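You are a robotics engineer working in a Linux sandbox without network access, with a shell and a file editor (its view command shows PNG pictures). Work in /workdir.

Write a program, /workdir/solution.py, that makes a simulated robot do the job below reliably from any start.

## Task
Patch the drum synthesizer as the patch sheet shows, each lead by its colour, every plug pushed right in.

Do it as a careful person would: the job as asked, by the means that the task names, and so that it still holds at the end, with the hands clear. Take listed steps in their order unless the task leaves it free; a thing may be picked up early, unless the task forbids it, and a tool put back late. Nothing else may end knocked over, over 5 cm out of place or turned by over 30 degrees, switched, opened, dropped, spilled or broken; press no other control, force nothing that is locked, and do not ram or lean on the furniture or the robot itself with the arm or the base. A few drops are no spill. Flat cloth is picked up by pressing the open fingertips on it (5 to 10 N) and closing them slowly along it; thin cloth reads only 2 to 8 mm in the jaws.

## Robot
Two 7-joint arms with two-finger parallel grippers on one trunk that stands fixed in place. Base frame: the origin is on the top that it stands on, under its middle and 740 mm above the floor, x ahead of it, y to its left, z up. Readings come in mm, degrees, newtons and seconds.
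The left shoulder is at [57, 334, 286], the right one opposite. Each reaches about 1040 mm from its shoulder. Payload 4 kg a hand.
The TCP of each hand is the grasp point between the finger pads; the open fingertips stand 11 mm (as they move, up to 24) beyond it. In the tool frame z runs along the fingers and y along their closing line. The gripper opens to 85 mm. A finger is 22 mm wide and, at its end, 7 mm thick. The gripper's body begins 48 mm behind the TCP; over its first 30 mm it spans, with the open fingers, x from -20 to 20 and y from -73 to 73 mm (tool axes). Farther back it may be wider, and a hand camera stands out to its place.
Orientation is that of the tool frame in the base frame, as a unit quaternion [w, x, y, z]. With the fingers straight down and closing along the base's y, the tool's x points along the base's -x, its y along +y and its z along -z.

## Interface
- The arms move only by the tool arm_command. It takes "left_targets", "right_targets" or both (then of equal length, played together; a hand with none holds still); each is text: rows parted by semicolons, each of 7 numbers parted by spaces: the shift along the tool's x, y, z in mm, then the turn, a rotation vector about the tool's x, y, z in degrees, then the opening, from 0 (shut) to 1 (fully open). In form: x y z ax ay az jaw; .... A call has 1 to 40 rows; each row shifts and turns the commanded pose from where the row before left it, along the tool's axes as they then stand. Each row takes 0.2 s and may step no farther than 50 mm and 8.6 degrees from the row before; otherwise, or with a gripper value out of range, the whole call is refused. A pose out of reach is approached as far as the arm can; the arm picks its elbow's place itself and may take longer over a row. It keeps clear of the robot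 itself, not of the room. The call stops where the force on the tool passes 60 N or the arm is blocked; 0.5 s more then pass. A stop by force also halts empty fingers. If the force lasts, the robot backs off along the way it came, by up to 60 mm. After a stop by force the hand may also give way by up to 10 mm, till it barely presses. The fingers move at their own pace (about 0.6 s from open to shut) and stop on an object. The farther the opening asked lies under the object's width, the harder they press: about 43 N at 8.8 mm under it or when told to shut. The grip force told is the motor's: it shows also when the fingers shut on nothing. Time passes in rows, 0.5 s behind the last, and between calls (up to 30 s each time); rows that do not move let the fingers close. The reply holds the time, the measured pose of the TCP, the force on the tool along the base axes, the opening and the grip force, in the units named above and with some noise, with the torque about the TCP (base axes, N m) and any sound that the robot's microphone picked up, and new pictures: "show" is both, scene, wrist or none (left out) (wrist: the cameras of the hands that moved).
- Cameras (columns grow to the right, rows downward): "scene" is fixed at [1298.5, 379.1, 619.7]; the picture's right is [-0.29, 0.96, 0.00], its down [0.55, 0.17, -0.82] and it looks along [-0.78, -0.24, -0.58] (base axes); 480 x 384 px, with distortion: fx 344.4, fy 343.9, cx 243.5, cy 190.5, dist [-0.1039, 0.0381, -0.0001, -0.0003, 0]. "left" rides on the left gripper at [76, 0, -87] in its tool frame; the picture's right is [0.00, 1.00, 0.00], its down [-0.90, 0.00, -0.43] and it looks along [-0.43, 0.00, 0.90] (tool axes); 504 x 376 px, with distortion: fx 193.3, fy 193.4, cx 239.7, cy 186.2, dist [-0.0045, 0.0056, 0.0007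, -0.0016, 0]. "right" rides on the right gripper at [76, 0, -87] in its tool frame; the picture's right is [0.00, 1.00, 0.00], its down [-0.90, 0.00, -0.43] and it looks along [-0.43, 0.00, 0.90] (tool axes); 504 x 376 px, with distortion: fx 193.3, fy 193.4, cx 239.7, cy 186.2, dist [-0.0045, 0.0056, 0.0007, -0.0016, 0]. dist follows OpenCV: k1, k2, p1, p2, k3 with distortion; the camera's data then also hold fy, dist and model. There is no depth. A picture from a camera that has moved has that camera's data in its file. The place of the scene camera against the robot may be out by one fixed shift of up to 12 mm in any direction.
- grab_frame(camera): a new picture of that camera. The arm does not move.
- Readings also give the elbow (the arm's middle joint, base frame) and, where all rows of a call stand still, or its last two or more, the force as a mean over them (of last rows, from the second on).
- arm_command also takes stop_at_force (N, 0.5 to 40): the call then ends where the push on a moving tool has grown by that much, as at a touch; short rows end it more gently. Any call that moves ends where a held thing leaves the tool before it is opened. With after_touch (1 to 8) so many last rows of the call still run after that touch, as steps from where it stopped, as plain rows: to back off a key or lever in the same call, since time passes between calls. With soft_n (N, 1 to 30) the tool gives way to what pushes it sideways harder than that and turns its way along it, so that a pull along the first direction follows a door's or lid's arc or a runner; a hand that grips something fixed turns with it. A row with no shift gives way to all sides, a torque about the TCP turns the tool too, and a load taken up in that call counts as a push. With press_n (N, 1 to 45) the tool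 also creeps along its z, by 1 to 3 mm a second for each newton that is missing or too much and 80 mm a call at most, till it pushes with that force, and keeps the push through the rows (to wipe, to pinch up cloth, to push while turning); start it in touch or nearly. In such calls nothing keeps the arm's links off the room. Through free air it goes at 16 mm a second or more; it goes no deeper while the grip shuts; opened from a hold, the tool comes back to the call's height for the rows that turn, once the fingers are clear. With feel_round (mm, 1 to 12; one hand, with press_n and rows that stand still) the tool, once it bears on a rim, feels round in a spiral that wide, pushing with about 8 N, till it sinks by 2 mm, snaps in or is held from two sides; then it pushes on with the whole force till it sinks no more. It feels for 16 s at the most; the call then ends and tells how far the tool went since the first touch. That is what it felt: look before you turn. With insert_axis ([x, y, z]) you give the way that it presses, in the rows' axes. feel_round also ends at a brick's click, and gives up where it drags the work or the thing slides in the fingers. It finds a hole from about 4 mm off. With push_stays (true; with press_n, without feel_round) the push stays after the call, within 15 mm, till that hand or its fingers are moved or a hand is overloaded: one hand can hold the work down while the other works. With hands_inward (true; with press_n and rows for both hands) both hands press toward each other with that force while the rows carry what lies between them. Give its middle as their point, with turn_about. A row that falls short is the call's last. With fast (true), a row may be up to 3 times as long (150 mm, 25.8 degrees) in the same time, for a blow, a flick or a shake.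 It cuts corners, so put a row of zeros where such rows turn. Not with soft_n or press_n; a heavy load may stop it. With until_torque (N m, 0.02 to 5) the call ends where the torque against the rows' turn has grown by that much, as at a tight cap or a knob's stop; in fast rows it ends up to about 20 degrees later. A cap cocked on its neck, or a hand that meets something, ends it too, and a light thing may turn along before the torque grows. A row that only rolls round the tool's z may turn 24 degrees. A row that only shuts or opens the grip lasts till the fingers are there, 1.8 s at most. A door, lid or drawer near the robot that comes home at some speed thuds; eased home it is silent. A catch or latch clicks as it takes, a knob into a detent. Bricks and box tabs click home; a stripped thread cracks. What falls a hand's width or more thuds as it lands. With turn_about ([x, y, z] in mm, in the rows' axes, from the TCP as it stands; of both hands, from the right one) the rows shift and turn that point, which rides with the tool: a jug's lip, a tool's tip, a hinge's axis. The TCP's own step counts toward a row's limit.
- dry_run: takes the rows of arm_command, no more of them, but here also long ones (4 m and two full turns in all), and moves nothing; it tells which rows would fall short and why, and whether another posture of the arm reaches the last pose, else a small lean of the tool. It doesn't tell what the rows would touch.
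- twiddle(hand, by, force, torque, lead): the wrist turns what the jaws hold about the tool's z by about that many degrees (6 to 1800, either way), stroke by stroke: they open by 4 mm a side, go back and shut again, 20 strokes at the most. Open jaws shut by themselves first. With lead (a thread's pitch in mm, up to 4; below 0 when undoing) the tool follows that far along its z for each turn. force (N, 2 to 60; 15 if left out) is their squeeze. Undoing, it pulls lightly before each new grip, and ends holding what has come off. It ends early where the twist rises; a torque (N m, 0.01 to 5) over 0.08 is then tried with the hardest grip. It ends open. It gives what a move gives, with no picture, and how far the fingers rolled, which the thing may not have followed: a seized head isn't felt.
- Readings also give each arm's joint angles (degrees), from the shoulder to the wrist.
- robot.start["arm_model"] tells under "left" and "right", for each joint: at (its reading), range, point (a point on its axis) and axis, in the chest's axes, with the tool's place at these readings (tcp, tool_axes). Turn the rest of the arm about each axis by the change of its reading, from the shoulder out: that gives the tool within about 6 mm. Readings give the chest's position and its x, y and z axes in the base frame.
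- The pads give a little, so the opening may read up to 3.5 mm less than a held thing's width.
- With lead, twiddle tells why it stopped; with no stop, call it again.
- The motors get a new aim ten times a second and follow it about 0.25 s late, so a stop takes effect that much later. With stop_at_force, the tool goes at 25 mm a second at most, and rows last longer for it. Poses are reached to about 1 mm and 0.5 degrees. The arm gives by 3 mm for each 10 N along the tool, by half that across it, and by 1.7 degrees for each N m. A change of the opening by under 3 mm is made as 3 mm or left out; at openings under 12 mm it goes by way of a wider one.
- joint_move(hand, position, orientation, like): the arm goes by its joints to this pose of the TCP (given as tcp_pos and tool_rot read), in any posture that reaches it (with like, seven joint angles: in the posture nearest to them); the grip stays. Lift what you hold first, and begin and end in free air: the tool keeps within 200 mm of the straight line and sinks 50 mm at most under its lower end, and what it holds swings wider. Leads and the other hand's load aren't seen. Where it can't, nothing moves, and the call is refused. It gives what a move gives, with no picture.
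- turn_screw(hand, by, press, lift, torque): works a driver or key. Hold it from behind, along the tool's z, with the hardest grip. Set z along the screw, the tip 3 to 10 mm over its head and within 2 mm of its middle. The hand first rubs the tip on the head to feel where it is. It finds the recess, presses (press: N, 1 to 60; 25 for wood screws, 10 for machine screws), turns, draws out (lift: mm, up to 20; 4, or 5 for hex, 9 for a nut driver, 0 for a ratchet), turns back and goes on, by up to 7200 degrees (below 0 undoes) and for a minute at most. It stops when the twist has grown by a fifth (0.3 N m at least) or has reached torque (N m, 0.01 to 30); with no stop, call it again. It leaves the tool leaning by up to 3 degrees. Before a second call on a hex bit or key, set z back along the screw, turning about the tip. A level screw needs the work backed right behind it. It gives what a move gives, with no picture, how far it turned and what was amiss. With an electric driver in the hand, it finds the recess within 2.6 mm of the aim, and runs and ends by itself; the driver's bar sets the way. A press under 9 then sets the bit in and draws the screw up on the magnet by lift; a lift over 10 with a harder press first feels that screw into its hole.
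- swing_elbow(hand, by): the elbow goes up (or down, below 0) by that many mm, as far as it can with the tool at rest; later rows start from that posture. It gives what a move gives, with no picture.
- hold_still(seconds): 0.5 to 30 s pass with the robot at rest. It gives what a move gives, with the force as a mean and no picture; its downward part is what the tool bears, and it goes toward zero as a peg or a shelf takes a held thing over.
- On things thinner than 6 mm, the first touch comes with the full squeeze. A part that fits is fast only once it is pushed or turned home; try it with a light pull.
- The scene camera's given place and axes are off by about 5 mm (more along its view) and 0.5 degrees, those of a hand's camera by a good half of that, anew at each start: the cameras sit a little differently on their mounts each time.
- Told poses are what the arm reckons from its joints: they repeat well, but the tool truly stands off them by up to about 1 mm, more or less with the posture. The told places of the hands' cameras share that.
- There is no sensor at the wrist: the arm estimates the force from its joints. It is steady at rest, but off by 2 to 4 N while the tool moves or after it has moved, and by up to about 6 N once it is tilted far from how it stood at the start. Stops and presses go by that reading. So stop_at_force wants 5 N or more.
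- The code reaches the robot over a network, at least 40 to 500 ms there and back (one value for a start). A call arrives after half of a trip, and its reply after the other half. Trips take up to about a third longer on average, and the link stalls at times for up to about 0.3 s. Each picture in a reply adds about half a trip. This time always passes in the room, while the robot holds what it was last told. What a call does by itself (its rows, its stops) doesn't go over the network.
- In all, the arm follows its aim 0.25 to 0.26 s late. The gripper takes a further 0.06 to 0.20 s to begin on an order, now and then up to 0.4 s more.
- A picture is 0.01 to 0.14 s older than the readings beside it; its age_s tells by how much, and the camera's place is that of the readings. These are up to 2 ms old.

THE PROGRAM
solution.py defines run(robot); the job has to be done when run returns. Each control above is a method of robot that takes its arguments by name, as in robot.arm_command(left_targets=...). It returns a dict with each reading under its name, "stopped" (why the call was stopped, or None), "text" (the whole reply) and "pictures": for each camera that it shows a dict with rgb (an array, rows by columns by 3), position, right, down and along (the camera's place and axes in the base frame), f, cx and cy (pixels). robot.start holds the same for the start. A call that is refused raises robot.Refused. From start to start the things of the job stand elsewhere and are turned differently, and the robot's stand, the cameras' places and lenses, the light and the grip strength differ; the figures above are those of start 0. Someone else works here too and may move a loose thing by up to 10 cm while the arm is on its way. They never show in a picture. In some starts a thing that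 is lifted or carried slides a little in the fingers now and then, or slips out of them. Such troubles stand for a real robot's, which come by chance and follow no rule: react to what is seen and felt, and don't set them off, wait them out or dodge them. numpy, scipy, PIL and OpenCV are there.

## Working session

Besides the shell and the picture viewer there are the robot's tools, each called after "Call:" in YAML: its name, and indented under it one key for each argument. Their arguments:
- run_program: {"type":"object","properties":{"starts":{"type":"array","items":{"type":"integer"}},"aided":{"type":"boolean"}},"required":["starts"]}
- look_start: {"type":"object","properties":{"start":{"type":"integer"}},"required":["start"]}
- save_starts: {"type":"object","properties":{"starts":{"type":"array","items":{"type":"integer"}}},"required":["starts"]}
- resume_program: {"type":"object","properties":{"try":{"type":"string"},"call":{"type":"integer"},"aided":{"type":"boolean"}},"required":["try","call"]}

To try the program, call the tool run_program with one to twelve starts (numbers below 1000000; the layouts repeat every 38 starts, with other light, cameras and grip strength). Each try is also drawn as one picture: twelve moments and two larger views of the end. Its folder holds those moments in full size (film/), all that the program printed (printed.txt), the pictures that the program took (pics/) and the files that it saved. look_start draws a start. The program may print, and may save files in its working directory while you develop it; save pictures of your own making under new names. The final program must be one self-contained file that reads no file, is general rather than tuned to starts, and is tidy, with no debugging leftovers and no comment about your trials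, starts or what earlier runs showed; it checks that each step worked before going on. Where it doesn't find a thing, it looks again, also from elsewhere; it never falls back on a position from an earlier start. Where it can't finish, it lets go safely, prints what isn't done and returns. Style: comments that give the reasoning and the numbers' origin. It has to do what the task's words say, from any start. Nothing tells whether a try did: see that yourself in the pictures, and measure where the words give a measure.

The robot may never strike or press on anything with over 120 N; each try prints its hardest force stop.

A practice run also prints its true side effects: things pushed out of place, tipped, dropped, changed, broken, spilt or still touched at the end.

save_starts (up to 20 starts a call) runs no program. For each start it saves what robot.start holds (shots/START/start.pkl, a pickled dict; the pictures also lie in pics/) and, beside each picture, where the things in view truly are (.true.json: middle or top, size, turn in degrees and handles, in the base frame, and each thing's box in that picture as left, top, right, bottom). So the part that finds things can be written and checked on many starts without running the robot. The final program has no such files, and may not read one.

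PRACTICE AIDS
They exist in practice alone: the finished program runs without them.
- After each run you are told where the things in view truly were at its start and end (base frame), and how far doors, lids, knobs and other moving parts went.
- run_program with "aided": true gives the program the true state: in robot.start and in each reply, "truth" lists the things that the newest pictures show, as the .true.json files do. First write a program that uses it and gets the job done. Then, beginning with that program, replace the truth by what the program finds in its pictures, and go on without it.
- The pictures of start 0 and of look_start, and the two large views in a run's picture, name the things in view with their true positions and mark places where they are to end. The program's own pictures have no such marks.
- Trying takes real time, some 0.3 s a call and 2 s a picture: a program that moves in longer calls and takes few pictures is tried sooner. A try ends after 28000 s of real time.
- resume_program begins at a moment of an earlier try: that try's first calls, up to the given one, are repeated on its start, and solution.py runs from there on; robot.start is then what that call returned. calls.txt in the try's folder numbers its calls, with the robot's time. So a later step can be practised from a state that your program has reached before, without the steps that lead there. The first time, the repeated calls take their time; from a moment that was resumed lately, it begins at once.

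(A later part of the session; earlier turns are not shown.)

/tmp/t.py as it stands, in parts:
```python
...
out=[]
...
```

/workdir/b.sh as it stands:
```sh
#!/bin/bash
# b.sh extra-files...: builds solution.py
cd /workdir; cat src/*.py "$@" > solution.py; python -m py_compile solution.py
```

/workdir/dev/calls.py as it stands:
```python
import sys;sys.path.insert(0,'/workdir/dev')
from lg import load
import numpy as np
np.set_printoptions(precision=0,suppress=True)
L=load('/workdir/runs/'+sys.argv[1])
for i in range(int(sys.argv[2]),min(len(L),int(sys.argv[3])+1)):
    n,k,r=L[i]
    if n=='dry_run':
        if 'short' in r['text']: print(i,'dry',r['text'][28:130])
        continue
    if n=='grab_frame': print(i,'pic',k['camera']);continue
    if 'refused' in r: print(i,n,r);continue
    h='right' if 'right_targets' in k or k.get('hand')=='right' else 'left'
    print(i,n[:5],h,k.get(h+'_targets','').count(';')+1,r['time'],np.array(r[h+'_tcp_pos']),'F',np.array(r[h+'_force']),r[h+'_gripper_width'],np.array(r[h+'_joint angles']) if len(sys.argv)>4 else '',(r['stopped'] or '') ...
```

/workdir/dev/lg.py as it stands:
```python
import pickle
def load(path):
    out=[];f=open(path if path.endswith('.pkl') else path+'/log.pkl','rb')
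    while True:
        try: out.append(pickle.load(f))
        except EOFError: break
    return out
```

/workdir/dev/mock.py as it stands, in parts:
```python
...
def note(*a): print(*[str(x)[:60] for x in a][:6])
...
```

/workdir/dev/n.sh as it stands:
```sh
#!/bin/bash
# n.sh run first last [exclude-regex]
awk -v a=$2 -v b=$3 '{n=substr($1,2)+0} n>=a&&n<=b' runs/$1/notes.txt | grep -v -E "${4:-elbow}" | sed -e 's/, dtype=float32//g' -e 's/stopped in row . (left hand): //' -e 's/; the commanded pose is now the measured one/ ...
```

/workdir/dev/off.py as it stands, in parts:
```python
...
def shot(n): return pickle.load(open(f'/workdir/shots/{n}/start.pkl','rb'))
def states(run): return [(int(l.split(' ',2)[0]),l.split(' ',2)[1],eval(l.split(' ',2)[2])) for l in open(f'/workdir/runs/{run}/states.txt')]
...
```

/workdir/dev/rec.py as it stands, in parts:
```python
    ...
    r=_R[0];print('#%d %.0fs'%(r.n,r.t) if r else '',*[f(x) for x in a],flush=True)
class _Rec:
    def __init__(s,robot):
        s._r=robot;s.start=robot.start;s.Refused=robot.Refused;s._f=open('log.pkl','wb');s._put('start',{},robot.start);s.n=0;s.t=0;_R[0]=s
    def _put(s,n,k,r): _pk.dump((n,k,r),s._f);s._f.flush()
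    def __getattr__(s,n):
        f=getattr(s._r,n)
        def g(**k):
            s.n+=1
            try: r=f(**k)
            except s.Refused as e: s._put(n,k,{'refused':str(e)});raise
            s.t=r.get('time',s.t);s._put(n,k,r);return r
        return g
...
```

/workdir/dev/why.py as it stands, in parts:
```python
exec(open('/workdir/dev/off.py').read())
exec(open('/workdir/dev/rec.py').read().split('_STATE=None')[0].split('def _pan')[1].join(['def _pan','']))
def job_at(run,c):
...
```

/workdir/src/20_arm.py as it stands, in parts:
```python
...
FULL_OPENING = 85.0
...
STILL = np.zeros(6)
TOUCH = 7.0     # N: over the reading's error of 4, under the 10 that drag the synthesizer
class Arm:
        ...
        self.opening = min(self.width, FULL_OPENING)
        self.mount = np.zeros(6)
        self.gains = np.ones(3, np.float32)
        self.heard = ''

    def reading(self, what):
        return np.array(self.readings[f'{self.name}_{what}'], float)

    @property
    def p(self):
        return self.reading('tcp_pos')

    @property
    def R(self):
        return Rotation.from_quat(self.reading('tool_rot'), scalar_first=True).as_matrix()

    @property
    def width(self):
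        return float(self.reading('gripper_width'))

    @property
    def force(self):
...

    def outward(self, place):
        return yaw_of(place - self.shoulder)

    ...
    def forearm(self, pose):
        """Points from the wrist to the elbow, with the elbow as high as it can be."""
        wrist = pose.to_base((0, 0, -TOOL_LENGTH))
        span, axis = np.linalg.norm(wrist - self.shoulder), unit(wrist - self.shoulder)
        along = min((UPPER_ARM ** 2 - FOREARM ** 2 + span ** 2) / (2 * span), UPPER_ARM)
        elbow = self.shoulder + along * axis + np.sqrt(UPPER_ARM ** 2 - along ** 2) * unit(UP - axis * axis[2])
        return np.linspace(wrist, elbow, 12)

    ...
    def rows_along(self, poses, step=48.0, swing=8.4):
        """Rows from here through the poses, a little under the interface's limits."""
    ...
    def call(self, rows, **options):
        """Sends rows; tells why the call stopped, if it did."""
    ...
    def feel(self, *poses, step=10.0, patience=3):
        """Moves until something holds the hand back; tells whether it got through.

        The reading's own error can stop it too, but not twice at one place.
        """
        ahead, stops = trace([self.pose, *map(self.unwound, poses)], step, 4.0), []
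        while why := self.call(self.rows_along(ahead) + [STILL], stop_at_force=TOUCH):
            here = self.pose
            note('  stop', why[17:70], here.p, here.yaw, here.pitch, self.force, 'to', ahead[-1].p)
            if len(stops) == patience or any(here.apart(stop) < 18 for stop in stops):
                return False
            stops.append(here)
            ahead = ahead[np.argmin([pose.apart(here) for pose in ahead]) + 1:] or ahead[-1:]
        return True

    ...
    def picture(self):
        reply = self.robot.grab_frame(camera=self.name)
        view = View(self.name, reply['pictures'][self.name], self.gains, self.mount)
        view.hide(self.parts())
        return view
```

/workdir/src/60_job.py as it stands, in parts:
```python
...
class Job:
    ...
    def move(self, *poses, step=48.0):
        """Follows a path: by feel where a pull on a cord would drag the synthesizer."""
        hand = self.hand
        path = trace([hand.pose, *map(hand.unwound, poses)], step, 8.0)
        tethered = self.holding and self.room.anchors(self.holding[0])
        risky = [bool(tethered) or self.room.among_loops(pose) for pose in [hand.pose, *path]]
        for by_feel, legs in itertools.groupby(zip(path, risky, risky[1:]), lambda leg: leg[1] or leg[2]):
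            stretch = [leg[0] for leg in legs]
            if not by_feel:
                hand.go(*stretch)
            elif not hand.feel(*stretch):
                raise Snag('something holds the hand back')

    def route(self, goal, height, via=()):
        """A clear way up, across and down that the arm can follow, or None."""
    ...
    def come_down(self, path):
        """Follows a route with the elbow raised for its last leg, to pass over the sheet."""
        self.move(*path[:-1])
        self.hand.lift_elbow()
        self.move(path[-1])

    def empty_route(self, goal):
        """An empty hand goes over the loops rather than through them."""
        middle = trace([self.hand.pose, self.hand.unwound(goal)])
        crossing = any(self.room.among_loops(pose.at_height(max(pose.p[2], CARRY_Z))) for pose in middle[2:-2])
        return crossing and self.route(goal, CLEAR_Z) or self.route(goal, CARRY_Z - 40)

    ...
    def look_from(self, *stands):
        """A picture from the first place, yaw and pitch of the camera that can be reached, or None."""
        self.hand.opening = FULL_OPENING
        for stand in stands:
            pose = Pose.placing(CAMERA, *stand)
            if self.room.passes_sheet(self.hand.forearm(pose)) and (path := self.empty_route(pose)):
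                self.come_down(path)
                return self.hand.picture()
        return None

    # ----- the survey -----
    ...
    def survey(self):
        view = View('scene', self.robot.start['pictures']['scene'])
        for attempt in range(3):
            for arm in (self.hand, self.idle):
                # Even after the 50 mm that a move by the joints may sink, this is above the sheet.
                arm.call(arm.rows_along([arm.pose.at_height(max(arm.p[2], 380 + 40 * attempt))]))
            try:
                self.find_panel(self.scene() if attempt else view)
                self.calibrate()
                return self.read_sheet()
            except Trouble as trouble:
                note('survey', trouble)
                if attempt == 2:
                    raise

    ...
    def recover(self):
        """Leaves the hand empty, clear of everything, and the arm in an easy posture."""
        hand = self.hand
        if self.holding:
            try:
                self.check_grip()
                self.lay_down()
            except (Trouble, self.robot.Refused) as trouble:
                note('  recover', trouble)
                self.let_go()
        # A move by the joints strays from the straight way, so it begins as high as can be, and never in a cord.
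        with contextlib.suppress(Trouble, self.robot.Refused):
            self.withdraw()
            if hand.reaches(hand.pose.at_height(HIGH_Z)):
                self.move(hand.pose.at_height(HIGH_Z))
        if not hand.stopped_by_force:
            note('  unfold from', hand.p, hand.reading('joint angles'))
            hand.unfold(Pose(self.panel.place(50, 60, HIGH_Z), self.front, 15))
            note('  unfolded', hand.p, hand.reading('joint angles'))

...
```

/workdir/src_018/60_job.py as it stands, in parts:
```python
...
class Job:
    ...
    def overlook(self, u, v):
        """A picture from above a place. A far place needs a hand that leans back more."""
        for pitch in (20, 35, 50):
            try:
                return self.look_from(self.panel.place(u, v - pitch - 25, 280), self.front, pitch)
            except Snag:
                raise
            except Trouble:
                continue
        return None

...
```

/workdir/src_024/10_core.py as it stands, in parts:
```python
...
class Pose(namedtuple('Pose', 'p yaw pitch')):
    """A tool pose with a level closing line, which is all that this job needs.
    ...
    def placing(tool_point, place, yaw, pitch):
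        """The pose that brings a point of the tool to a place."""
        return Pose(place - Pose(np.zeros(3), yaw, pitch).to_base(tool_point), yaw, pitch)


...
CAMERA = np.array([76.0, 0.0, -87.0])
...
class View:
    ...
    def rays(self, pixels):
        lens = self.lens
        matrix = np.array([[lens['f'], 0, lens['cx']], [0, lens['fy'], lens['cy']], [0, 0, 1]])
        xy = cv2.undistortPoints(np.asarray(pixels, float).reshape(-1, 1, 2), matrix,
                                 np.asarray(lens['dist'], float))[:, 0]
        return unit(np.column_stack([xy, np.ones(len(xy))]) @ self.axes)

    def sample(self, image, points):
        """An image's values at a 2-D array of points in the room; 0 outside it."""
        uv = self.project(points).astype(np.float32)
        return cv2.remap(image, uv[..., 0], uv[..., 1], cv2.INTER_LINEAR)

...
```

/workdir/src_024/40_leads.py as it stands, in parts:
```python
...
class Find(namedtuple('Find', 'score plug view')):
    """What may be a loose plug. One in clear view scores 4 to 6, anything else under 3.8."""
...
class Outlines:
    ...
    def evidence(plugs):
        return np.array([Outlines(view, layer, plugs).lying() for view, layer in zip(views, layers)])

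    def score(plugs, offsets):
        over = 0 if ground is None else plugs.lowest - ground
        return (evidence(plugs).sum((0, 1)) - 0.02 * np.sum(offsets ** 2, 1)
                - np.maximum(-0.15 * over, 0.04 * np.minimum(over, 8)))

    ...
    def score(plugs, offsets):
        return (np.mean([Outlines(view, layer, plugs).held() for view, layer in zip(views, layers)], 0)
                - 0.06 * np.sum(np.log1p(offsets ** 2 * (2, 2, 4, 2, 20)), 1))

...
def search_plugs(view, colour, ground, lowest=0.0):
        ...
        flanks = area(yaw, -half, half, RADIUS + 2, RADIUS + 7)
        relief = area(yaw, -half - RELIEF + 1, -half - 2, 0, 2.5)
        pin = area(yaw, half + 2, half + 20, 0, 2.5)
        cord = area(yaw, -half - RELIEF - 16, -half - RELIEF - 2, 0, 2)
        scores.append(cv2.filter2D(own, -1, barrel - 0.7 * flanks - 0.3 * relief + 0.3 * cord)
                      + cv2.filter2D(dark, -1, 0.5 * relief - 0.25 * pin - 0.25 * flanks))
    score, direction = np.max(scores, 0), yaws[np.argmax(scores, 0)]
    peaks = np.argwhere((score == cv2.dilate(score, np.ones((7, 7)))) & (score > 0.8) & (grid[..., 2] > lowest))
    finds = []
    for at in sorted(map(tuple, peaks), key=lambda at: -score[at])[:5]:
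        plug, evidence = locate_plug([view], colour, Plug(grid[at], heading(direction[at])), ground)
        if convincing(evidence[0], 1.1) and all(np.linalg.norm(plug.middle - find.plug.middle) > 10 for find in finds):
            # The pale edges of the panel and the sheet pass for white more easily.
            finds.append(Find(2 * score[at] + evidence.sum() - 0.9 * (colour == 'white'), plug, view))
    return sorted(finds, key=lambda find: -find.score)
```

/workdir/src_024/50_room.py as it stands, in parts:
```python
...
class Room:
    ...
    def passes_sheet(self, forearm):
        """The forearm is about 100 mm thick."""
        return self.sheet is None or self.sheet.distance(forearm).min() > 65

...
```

```bash
cd /workdir; cat > /tmp/q.py <<'E'
import pickle,sys,collections,re
for run in sys.argv[1:]:
    f=open(f'runs/{run}/log.pkl','rb');c=collections.Counter();i=0;first=[]
    while True:
        try:n,k,r=pickle.load(f)
        except Exception:break
        if n=='dry_run' and 'text' in r:
            t=r['text']
            if 'fall short' in t:
                key='another' if 'nother posture of the arm reaches' in t else 'none'
                c[key]+=1
                if c[key]==1: first.append((i,t[-330:]))
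            else:c['ok']+=1
        i+=1
    print(run,dict(c))
    if run.endswith('2'):
        for x in first:print(x)
E
python /tmp/q.py 024_start2 024_start8 024_start1 024_start5; grep -n "step white" runs/024_start2/notes.txt runs/024_start8/notes.txt
```

```text
024_start2 {'ok': 148, 'none': 54, 'another': 33}
(185, 'left hand would fall short: row 3, 4 (row 3: joint 4 at its end (1 is at the shoulder); short by 11.0 mm and 3.0 degrees; no clear posture reaches the last pose from here; it does with the tool turned by [8.0, -7.0, 11.0] degrees about the base axes)')
(186, 'left hand would fall short: row 3 (row 3: joint 6 at its end (1 is at the shoulder); short by 18.0 mm and 5.0 degrees; another posture of the arm reaches the last pose)')
024_start8 {'ok': 156, 'none': 53, 'another': 33}
024_start1 {'ok': 156, 'none': 8, 'another': 11}
024_start5 {'ok': 138, 'none': 8, 'another': 8}
runs/024_start2/notes.txt:248:#703 1377s === step white
runs/024_start2/notes.txt:257:#799 1450s === step white
runs/024_start2/notes.txt:275:#870 1598s === step white
runs/024_start8/notes.txt:262:#747 1614s === step white
runs/024_start8/notes.txt:276:#868 1769s === step white
runs/024_start8/notes.txt:295:#945 1954s === step white
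```

```bash
cd /workdir; dev/n.sh 024_start2 690 880 "elbow|touch|press" 220; python dev/calls.py 024_start2 698 740 j 2>&1 | cut -c1-260 | head -30
```

```text
#699 1365s stop F [495.1 106.6 112.9] 113.10 0.22 [-2.7 1.4 0.4] to [494.7 107. 106.5]
#703 1377s === step white
#739 1405s seen white [(4.0, ([180., 113., 71.]), -100, -15, ([1.5, 2.1]))]
#788 1405s plan relief 0 Grasp(lean=20, skew=0, flipped=True, handle='relief', bite=(5.8719084627019145))
#791 1423s take white [184.4 116.8 70.1] [-73.3 -63.1 25.6] [ 5.7 1. -1.4] [2.]
#793 1428s TROUBLE white the hand did not get down
#798 1440s unfold from [723.6 176.7 400.2] [ 20.4 46.3 -18.9 28.6 -137.5 -94.4 114.8]
#799 1450s unfolded [572.4 102.7 400.2] [ 15.1 24.8 -10. 59.9 -0.8 81.6 19.5]
#799 1450s === step white
#825 1508s seen white [(5.4, ([384., -85., 7.]), 8, 0, ([3.1, 3.3])), (5.2, ([ 416., -135., 7.]), 8, -1, ([2.9, 3.3]))]
#827 1508s plan direct 0 Grasp(lean=63, skew=0, flipped=False, handle='barrel', bite=(6.417733080202346))
#831 1516s take white [384. -83.7 7.1] [ 82.7 -56.2 -0.4] [ 0.9 -0.7 -0. ] [3.1]
#834 1521s grip 14.10 33.7 6.51 [ 0.3 -0.9 -0.1] [-1.8 0.2 -6.7]
#837 1522s carry (2, 3) -110.00 190.00 0 []
#841 1539s follow 2 True [2.4 2.2] -0.38 0.01
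#841 1539s held white [-0.7 -0.3 -1.5] [ 0. 0.1 -1.9] -1.12
#844 1542s follow 2 True [1.7 2.1] -0.12 0.07
#844 1542s held white [-0.7 -0.3 -1.4] [ 0.1 0. -1.8] -1.27
#848 1551s entry (2, 3) -28.27 [ 0.2 0.3 -18.3] [-0.5 -0.8 -0.4] [ 2.2 2.1 -1.5] 14.10 it sank and bears again, or is held from
#854 1559s stop F [672. 96.4 124.4] -131.23 -0.00 [ 0.1 1.7 -0.6] to [671.7 96.9 106.5]
#857 1564s boost -0.10 7.90 [-8.1 3.9 31.1] heard: snap None
#865 1587s stop F [672.3 96.8 113.5] -130.97 0.10 [-1.3 1.4 -0.9] to [671.7 96.9 106.5]
#870 1598s === step white
#879 1609s seen white [(6.1, ([359., -0., 9.]), 101, 7, ([3.3, 3.2]))]
698 arm_c left 1 1363.3 [495. 107. 118.] F [-2.  0. -1.] 10.3 [   3.   43.  -41.   92. -148.  -57.   13.]  
699 arm_c left 6 1364.9 [495. 107. 113.] F [-3.  1.  0.] 10.8 [   3.   43.  -41.   93. -147.  -56.   12.] stopped in row 5 (left hand): the force on the tool changed by as much as was asked; the c 
700 arm_c left 1 1366.4 [495. 106. 113.] F [-3.  1. -1.] 19.6 [   3.   43.  -41.   93. -147.  -56.   12.]  
701 arm_c left 3 1367.9 [494. 107. 129.] F [-0. -0. -3.] 19.6 [   2.   42.  -42.   92. -148.  -58.   14.]  
703 arm_c left 24 1376.8 [495. 108. 324.] F [ 0.  0. -2.] 19.6 [   0.   32.  -49.   71. -157.  -87.   22.]  
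704 dry row 8, 9 (row 8: joint 6, 7 at its end (1 is at the shoulder); short by 29.0 mm and 11.0 degrees; anot
705 dry row 8, 9 (row 8: joint 7 at its end (1 is at the shoulder); short by 26.0 mm and 9.0 degrees; another 
706 dry row 8, 9 (row 8: joint 7 at its end (1 is at the shoulder); short by 24.0 mm and 10.0 degrees; another
707 dry row 8, 9 (row 8: joint 7 at its end (1 is at the shoulder); short by 27.0 mm and 11.0 degrees; another
708 dry row 8, 9 (row 8: joint 7 at its end (1 is at the shoulder); short by 24.0 mm and 10.0 degrees; another
709 dry row 8, 9 (row 8: joint 7 at its end (1 is at the shoulder); short by 29.0 mm and 12.0 degrees; another
710 dry row 8, 9 (row 8: joint 6, 7 at its end (1 is at the shoulder); short by 27.0 mm and 10.0 degrees; anot
711 dry row 8, 9 (row 8: joint 7 at its end (1 is at the shoulder); short by 25.0 mm and 9.0 degrees; another 
712 dry row 8, 9 (row 8: joint 7 at its end (1 is at the shoulder); short by 23.0 mm and 10.0 degrees; another
713 dry row 8, 9 (row 8: joint 7 at its end (1 is at the shoulder); short by 27.0 mm and 11.0 degrees; another
714 dry row 8, 9 (row 8: joint 7 at its end (1 is at the shoulder); short by 23.0 mm and 10.0 degrees; another
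715 dry row 8, 9 (row 8: joint 7 at its end (1 is at the shoulder); short by 29.0 mm and 12.0 degrees; another
716 dry row 8, 9 (row 8: joint 7 at its end (1 is at the shoulder); short by 27.0 mm and 12.0 degrees; another
717 dry row 8, 9 (row 8: joint 7 at its end (1 is at the shoulder); short by 21.0 mm and 8.0 degrees; another 
718 dry row 8, 9 (row 8: joint 7 at its end (1 is at the shoulder); short by 18.0 mm and 9.0 degrees; another 
719 dry row 8, 9 (row 8: joint 7 at its end (1 is at the shoulder); short by 16.0 mm and 7.0 degrees; another 
720 dry row 8, 9 (row 8: joint 7 at its end (1 is at the shoulder); short by 15.0 mm and 7.0 degrees; another 
721 dry row 8, 9 (row 8: joint 7 at its end (1 is at the shoulder); short by 16.0 mm and 7.0 degrees; another 
722 dry row 8, 9 (row 8: joint 7 at its end (1 is at the shoulder); short by 27.0 mm and 14.0 degrees; another
723 dry row 8, 9 (row 8: joint 7 at its end (1 is at the shoulder); short by 17.0 mm and 8.0 degrees; another 
724 dry row 8, 9 (row 8: joint 7 at its end (1 is at the shoulder); short by 15.0 mm and 8.0 degrees; another 
725 dry row 8, 9 (row 8: joint 7 at its end (1 is at the shoulder); short by 11.0 mm and 5.0 degrees; another 
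726 dry row 8, 9 (row 8: joint 7 at its end (1 is at the shoulder); short by 10.0 mm and 4.0 degrees; another 
727 dry row 8, 9 (row 8: joint 7 at its end (1 is at the shoulder); short by 6.0 mm and 3.0 degrees; another p
729 arm_c left 22 1386.5 [540. 180. 325.] F [ 1.  0. -2.] 85.1 [ -36.   46.  -96.   88. -129.  -76.  166.]  
```

```bash
cd /workdir; cat > /tmp/q.py <<'E'
import pickle,sys,collections,re,glob,numpy as np
for run in sorted(glob.glob('runs/024_*')):
    steps=[int(l.split()[0]) for l in open(run+'/states.txt')]
    f=open(f'{run}/log.pkl','rb');i=0;J=None;out=[]
    while True:
        try:n,k,r=pickle.load(f)
        except Exception:break
        if i==0 and run.endswith('t1'): print(r['arm_model']['left']['range'])
        if 'left_joint angles' in r: J=r['left_joint angles']
        if i in steps: out.append('%d/%d/%d'%(J[4],J[5],J[6]))
        i+=1
    print(run[9:],' '.join(out))
E
python /tmp/q.py
```

```text
[[-175.0, 175.0], [-126.0, 126.0], [-175.0, 175.0], [2.0, 145.0], [-175.0, 175.0], [-117.0, 117.0], [-175.0, 175.0]]
start1 -11/27/7 43/103/107 149/-95/-49 145/-99/-51 144/-103/-40 149/-95/-35 148/-97/-36 141/-107/-43 152/-86/-45 154/-90/-34 140/-54/-38 155/-88/-34 154/-93/-60 0/82/23 -12/68/-69 -7/88/-104 15/91/116
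start10 -11/26/9 42/102/107 147/-95/-48 144/-99/-51 144/-104/-41 39/97/101 3/92/123 47/107/110 14/83/118 10/87/116 -43/74/147 3/83/122 34/83/108 -14/88/-100
start2 -10/27/1 45/103/90 147/-94/-46 53/104/83 10/97/120 46/101/98 6/90/121 35/103/97 28/84/112 9/85/117 -156/-87/22 0/81/19 15/90/104 -5/88/-105
start28 -15/27/14 40/103/110 148/-96/-50 145/-101/-53 140/-107/-43 41/99/103 2/94/124 50/110/114 15/88/119 -98/66/139 0/87/125 -154/-88/20 29/84/111 -10/90/-117 17/105/120
start3 -7/26/3 48/105/104 148/-93/-48 147/-98/-51 145/-102/-40 151/-94/-36 148/-96/-36 143/-104/-41 151/-85/-44 154/-90/-35 -8/43/111 17/88/76 22/79/113 -6/88/-105
start31 -13/27/9 45/105/107 148/-96/-49 145/-101/-53 144/-105/-42 47/102/100 9/94/120 42/108/114 24/87/116 7/87/119 -15/86/-127 25/82/112 -6/89/-105 16/94/116
start5 -9/26/7 42/104/108 148/-95/-49 145/-99/-52 144/-104/-41 150/-95/-37 146/-99/-36 141/-106/-43 152/-87/-46 153/-90/-35 -9/44/114 8/85/119 26/82/112 -6/88/-105
start6 -10/26/12 42/104/109 4/90/108 46/104/90 10/103/122 149/-96/-37 145/-101/-38 140/-109/-45 151/-89/-47 152/-92/-35 0/84/27 6/34/-94 6/84/120 24/83/113 -6/89/-105
start7 -6/27/0 54/106/86 149/-93/-47 51/104/84 5/96/122 53/104/93 10/91/119 144/-103/-40 155/-83/-45 154/-89/-34 -4/83/-136 -25/117/125 -2/80/22 -4/64/-73 -5/87/-106
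start8 -8/27/1 46/104/89 148/-94/-47 51/104/85 10/98/120 38/97/102 8/91/120 29/103/115 25/84/114 10/86/117 -154/-88/35 -2/81/22 20/79/114 -10/88/-117
```

```bash
cd /workdir; ls runs | sed 's/_start/ /' | awk '{a[$2]=a[$2]" "$1} END{for(k in a)print k":"a[k]}' | sort -n; df -h /workdir | tail -1; du -sh runs; sed -n 1,60p dev/mock.py
```

```text
0: 018 019 020 022
1: 022 024
2: 024
3: 024
4: 018 021 022 023
5: 024
6: 024
7: 022 024
8: 024
10: 018 022 024
14: 022
19: 018 021 022
25: 018 021 022
28: 022 024
31: 018 022 024
/dev/vda        252G  4.5G   77G   6% /
2.3G	runs
"""kinematic mock for shaking out exceptions: perception replaced by made-up plugs"""
exec(open('/workdir/dev/off.py').read())
def note(*a): print(*[str(x)[:60] for x in a][:6])
st=shot(0)
class Mock:
    class Refused(Exception): pass
    def __init__(s): s.start=st;s.rd={k:v for k,v in st.items() if k.startswith(('left','right'))};s.t=0
    def out(s,**k): return dict(s.rd,text='',stopped=None,**k)
    def dry_run(s,**k): return {'text':'ok'}
    def arm_command(s,**k):
        n='left' if 'left_targets' in k else 'right'
        p=np.array(s.rd[n+'_tcp_pos'],float);R=Rotation.from_quat(s.rd[n+'_tool_rot'],scalar_first=True).as_matrix()
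        rows=np.array([r.split() for r in k[n+'_targets'].split(';')],float);assert len(rows)<=40
        for r in rows:
            assert np.linalg.norm(r[:3])<=50 and np.linalg.norm(r[3:6])<=8.6,r
            p=p+R@r[:3];R=R@turn(r[3:6]);s.t+=max(0.2,np.linalg.norm(r[:3])/25 if 'stop_at_force' in k else 0)
        s.t+=0.5
        if 'feel_round' in k: p[2]-=20
        elif 'press_n' in k: p[2]=61+28+24
        if k.get('stop_at_force') and rows[0,2]>1.5 and abs(rows[-1,6]*85-10.5)<.1: p[2]=61+28+24
        if len(rows)==5 and rows[0,6]==0 and not k.get('stop_at_force') and abs(R[2,2])>.99: p[2]=61+28+24
        s.rd[n+'_tcp_pos']=p;s.rd[n+'_tool_rot']=Rotation.from_matrix(R).as_quat(scalar_first=True);s.rd[n+'_gripper_width']=rows[-1,6]*85 or 14
        s.rd[n+'_joint angles']=[20,0,0,0,0,0,0]
        return dict(s.out(),stopped='it sank' if 'feel_round' in k else None)
    def joint_move(s,hand,position,orientation,like): s.rd[hand+'_tcp_pos']=position;s.rd[hand+'_tool_rot']=orientation;return s.out()
    def hold_still(s,**k): return s.out()
    def swing_elbow(s,**k): return s.out()
    def grab_frame(s,camera): return s.out(pictures=st['pictures'])
m=Mock();j=Job(m);j.find_panel(View('scene',st['pictures']['scene']));P=j.panel
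j.room.sheet=Sheet(P.place(-200,-270,165),P.yaw,30)
j.patch={'red':[(0,0),(1,0)],'blue':[(1,2),(2,0)],'yellow':[(1,1),(3,0)],'green':[(2,1),(3,1)],'white':[(0,1),(2,3)],'purple':[(2,2),(3,3)]}
S={'red':[[269,-134],[287,-191]],'white':[[390,64],[415,9]],'yellow':[[-276,145],[-238,99]],'blue':[[-87,99],[-125,145]],'green':[[-162,99],[-200,145]],'purple':[[-351,145],[-313,99]]}
def mk(u,v,a=0): p=P.place(u,v);return Plug(np.r_[p[:2],j.room.ground(p)+7],heading(j.front+a))
def search_plugs(view,c,g,lo=0): return [Find(5,p,view) for p in ([mk(*x) for x in S[c]] if not j.room.anchors(c) else [mk(-135,60,-70) if S[c][0][0]<0 else mk(303,-139,114)])]
def fit_plug(views,c,g,*a): return g,np.ones((len(views),8))
fit_held=lambda v,c,g:g
j.follow_panel=lambda *a:True;adjust=lambda p,s:(p,0,0)
j.take_stock();j.work();print(len(j.home),m.t,j.shortfalls())
```

```bash
cd /workdir; python - <<'E'
import re
def sub(f,a,b):
    s=open(f).read();assert s.count(a)==1,(f,a,s.count(a));open(f,'w').write(s.replace(a,b))
sub('src/20_arm.py','''    def outward(self, place):''','''    @property
    def wrist_flipped(self):
        """With the sixth joint bent the other way, the last one ends at other turns of the hand."""
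        return self.reading('joint angles')[5] < 0

    def outward(self, place):''')
sub('src/20_arm.py','''        while why := self.call(self.rows_along(ahead) + [STILL], stop_at_force=TOUCH):
            here = self.pose
            note('  stop', why[17:70], here.p''','''        while self.call(self.rows_along(ahead) + [STILL], stop_at_force=TOUCH):
            here = self.pose
            note('  stop', str(self.readings['stopped'])[17:70], here.p''')
sub('src/60_job.py','''        self.hand.opening = FULL_OPENING
        for stand in stands:
            pose = Pose.placing(CAMERA, *stand)
            if self.room.passes_sheet(self.hand.forearm(pose)) and (path := self.empty_route(pose)):
                self.come_down(path)
                return self.hand.picture()
        return None
''','''        hand = self.hand
        poses = [Pose.placing(CAMERA, *stand) for stand in stands]
        poses = [pose for pose in poses if self.room.passes_sheet(hand.forearm(pose))]
        for last_try in (False, True):
            hand.opening = FULL_OPENING
            if path := next(filter(None, map(self.empty_route, poses)), None):
                self.come_down(path)
                return hand.picture()
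            if last_try or not (poses and hand.wrist_flipped):
                return None
            self.recover()
''')
sub('src/60_job.py','''            except Trouble as trouble:
                note('survey', trouble)''','''            except Trouble:
                note('survey', _why())''')
sub('src/60_job.py','''            except (Trouble, self.robot.Refused) as trouble:
                note('  recover', trouble)''','''            except (Trouble, self.robot.Refused):
                note('  recover', _why())''')
sub('src/60_job.py','''        except (Trouble, self.robot.Refused) as trouble:
            note('TROUBLE', *arguments, trouble)''','''        except (Trouble, self.robot.Refused):
            note('TROUBLE', *arguments, _why())''')
sub('src/40_leads.py','''            # The pale edges of the panel and the sheet pass for white more easily.
            finds.append(Find(2 * score[at] + evidence.sum() - 0.9 * (colour == 'white'), plug, view))
''','''            finds.append(Find(2 * score[at] + evidence.sum() - handicap, plug, view))
''')
sub('src/40_leads.py','''    finds = []
    for at in sorted(''','''    # The pale edges of the sheet pass for white more easily, and the panel's modules even more so.
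    handicap = 0 if colour != 'white' else 1.5 if lowest else 0.9
    finds = []
    for at in sorted(''')
sub('dev/rec.py','''class _Rec:''','''def _why():
    import sys;return sys.exc_info()[1]
class _Rec:''')
sub('dev/mock.py','''st=shot(0)''','''def _why():
    import sys;return sys.exc_info()[1]
st=shot(0)''')
E
grep -n "rays" src/*.py dev/*.py | cut -c1-120; cat dev/off.py | head -20; (time python dev/mock.py) 2>&1 | tail -6
```

```text
src/10_core.py:201:    def rays(self, pixels):
src/40_leads.py:118:        along, across = (a.ravel()[:, None] for a in np.broadcast_arrays(along, across))
src/60_job.py:706:        # A move by the joints strays from the straight way, so it begins as high as can be, and never
dev/h2.py:7:        along, across = (a.ravel()[:, None] for a in np.broadcast_arrays(along, across))
"""offline helpers"""
import sys,glob,pickle,json,numpy as np
sys.path.insert(0,'/workdir/dev')
from lg import load
src=''.join(open(f).read() for f in sorted(glob.glob('/workdir/src/*.py')))
open('/tmp/lib_sol.py','w').write(src)
exec(compile(src,'/tmp/lib_sol.py','exec'))
def note(*a): pass
np.set_printoptions(precision=1,suppress=True,linewidth=200)
class Fake:
    class Refused(Exception): pass
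    def __init__(s,start): s.start=start
def shot(n): return pickle.load(open(f'/workdir/shots/{n}/start.pkl','rb'))
def states(run): return [(int(l.split(' ',2)[0]),l.split(' ',2)[1],eval(l.split(' ',2)[2])) for l in open(f'/workdir/runs/{run}/states.txt')]
def views_of(run):
    """start, {call: view}, room; calibrated as the run was"""
    L=load('/workdir/runs/'+run);rd=dict(L[0][2]);arms={n:Arm(Fake(L[0][2]),n,rd) for n in ('left','right')};out={}
    d=states(run)[0][2];cal={n:(np.array(g,np.float32),np.array(m)) for n,m,g,o in d['arms']}
    for i,(n,k,r) in enumerate(L):
        if n=='dry_run' or 'refused' in r: continue
  unfolded [570.  105.7 400. ] [20.  0.  0.  0.  0.  0.  0.]
12 1342.988790280092 []

real	0m20.152s
user	0m19.437s
sys	0m0.864s
```

```bash
cd /workdir; python - <<'E'
import re
s=open('src/10_core.py').read()
a=s.index('    def rays(self, pixels):');b=s.index('    def sample(self')
open('src/10_core.py','w').write(s[:a]+s[b:])
E
cat > fin.sh <<'E'
#!/bin/bash
# builds the final solution.py: the sources without their notes
cd /workdir; cat src/*.py | grep -v -E '^\s*note\(' > solution.py; python -m py_compile solution.py; grep -n -E 'note\(|_why' solution.py; awk 'length>120{print FILENAME": "FNR": "length}' solution.py
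E
chmod +x fin.sh; ./fin.sh; wc -l solution.py; ./b.sh dev/rec.py; cp -r src src_025
```

```text
solution.py: 1201: 125
solution.py: 1283: 121
solution.py: 1341: 129
solution.py: 1389: 122
solution.py: 1536: 123
1807 solution.py
```

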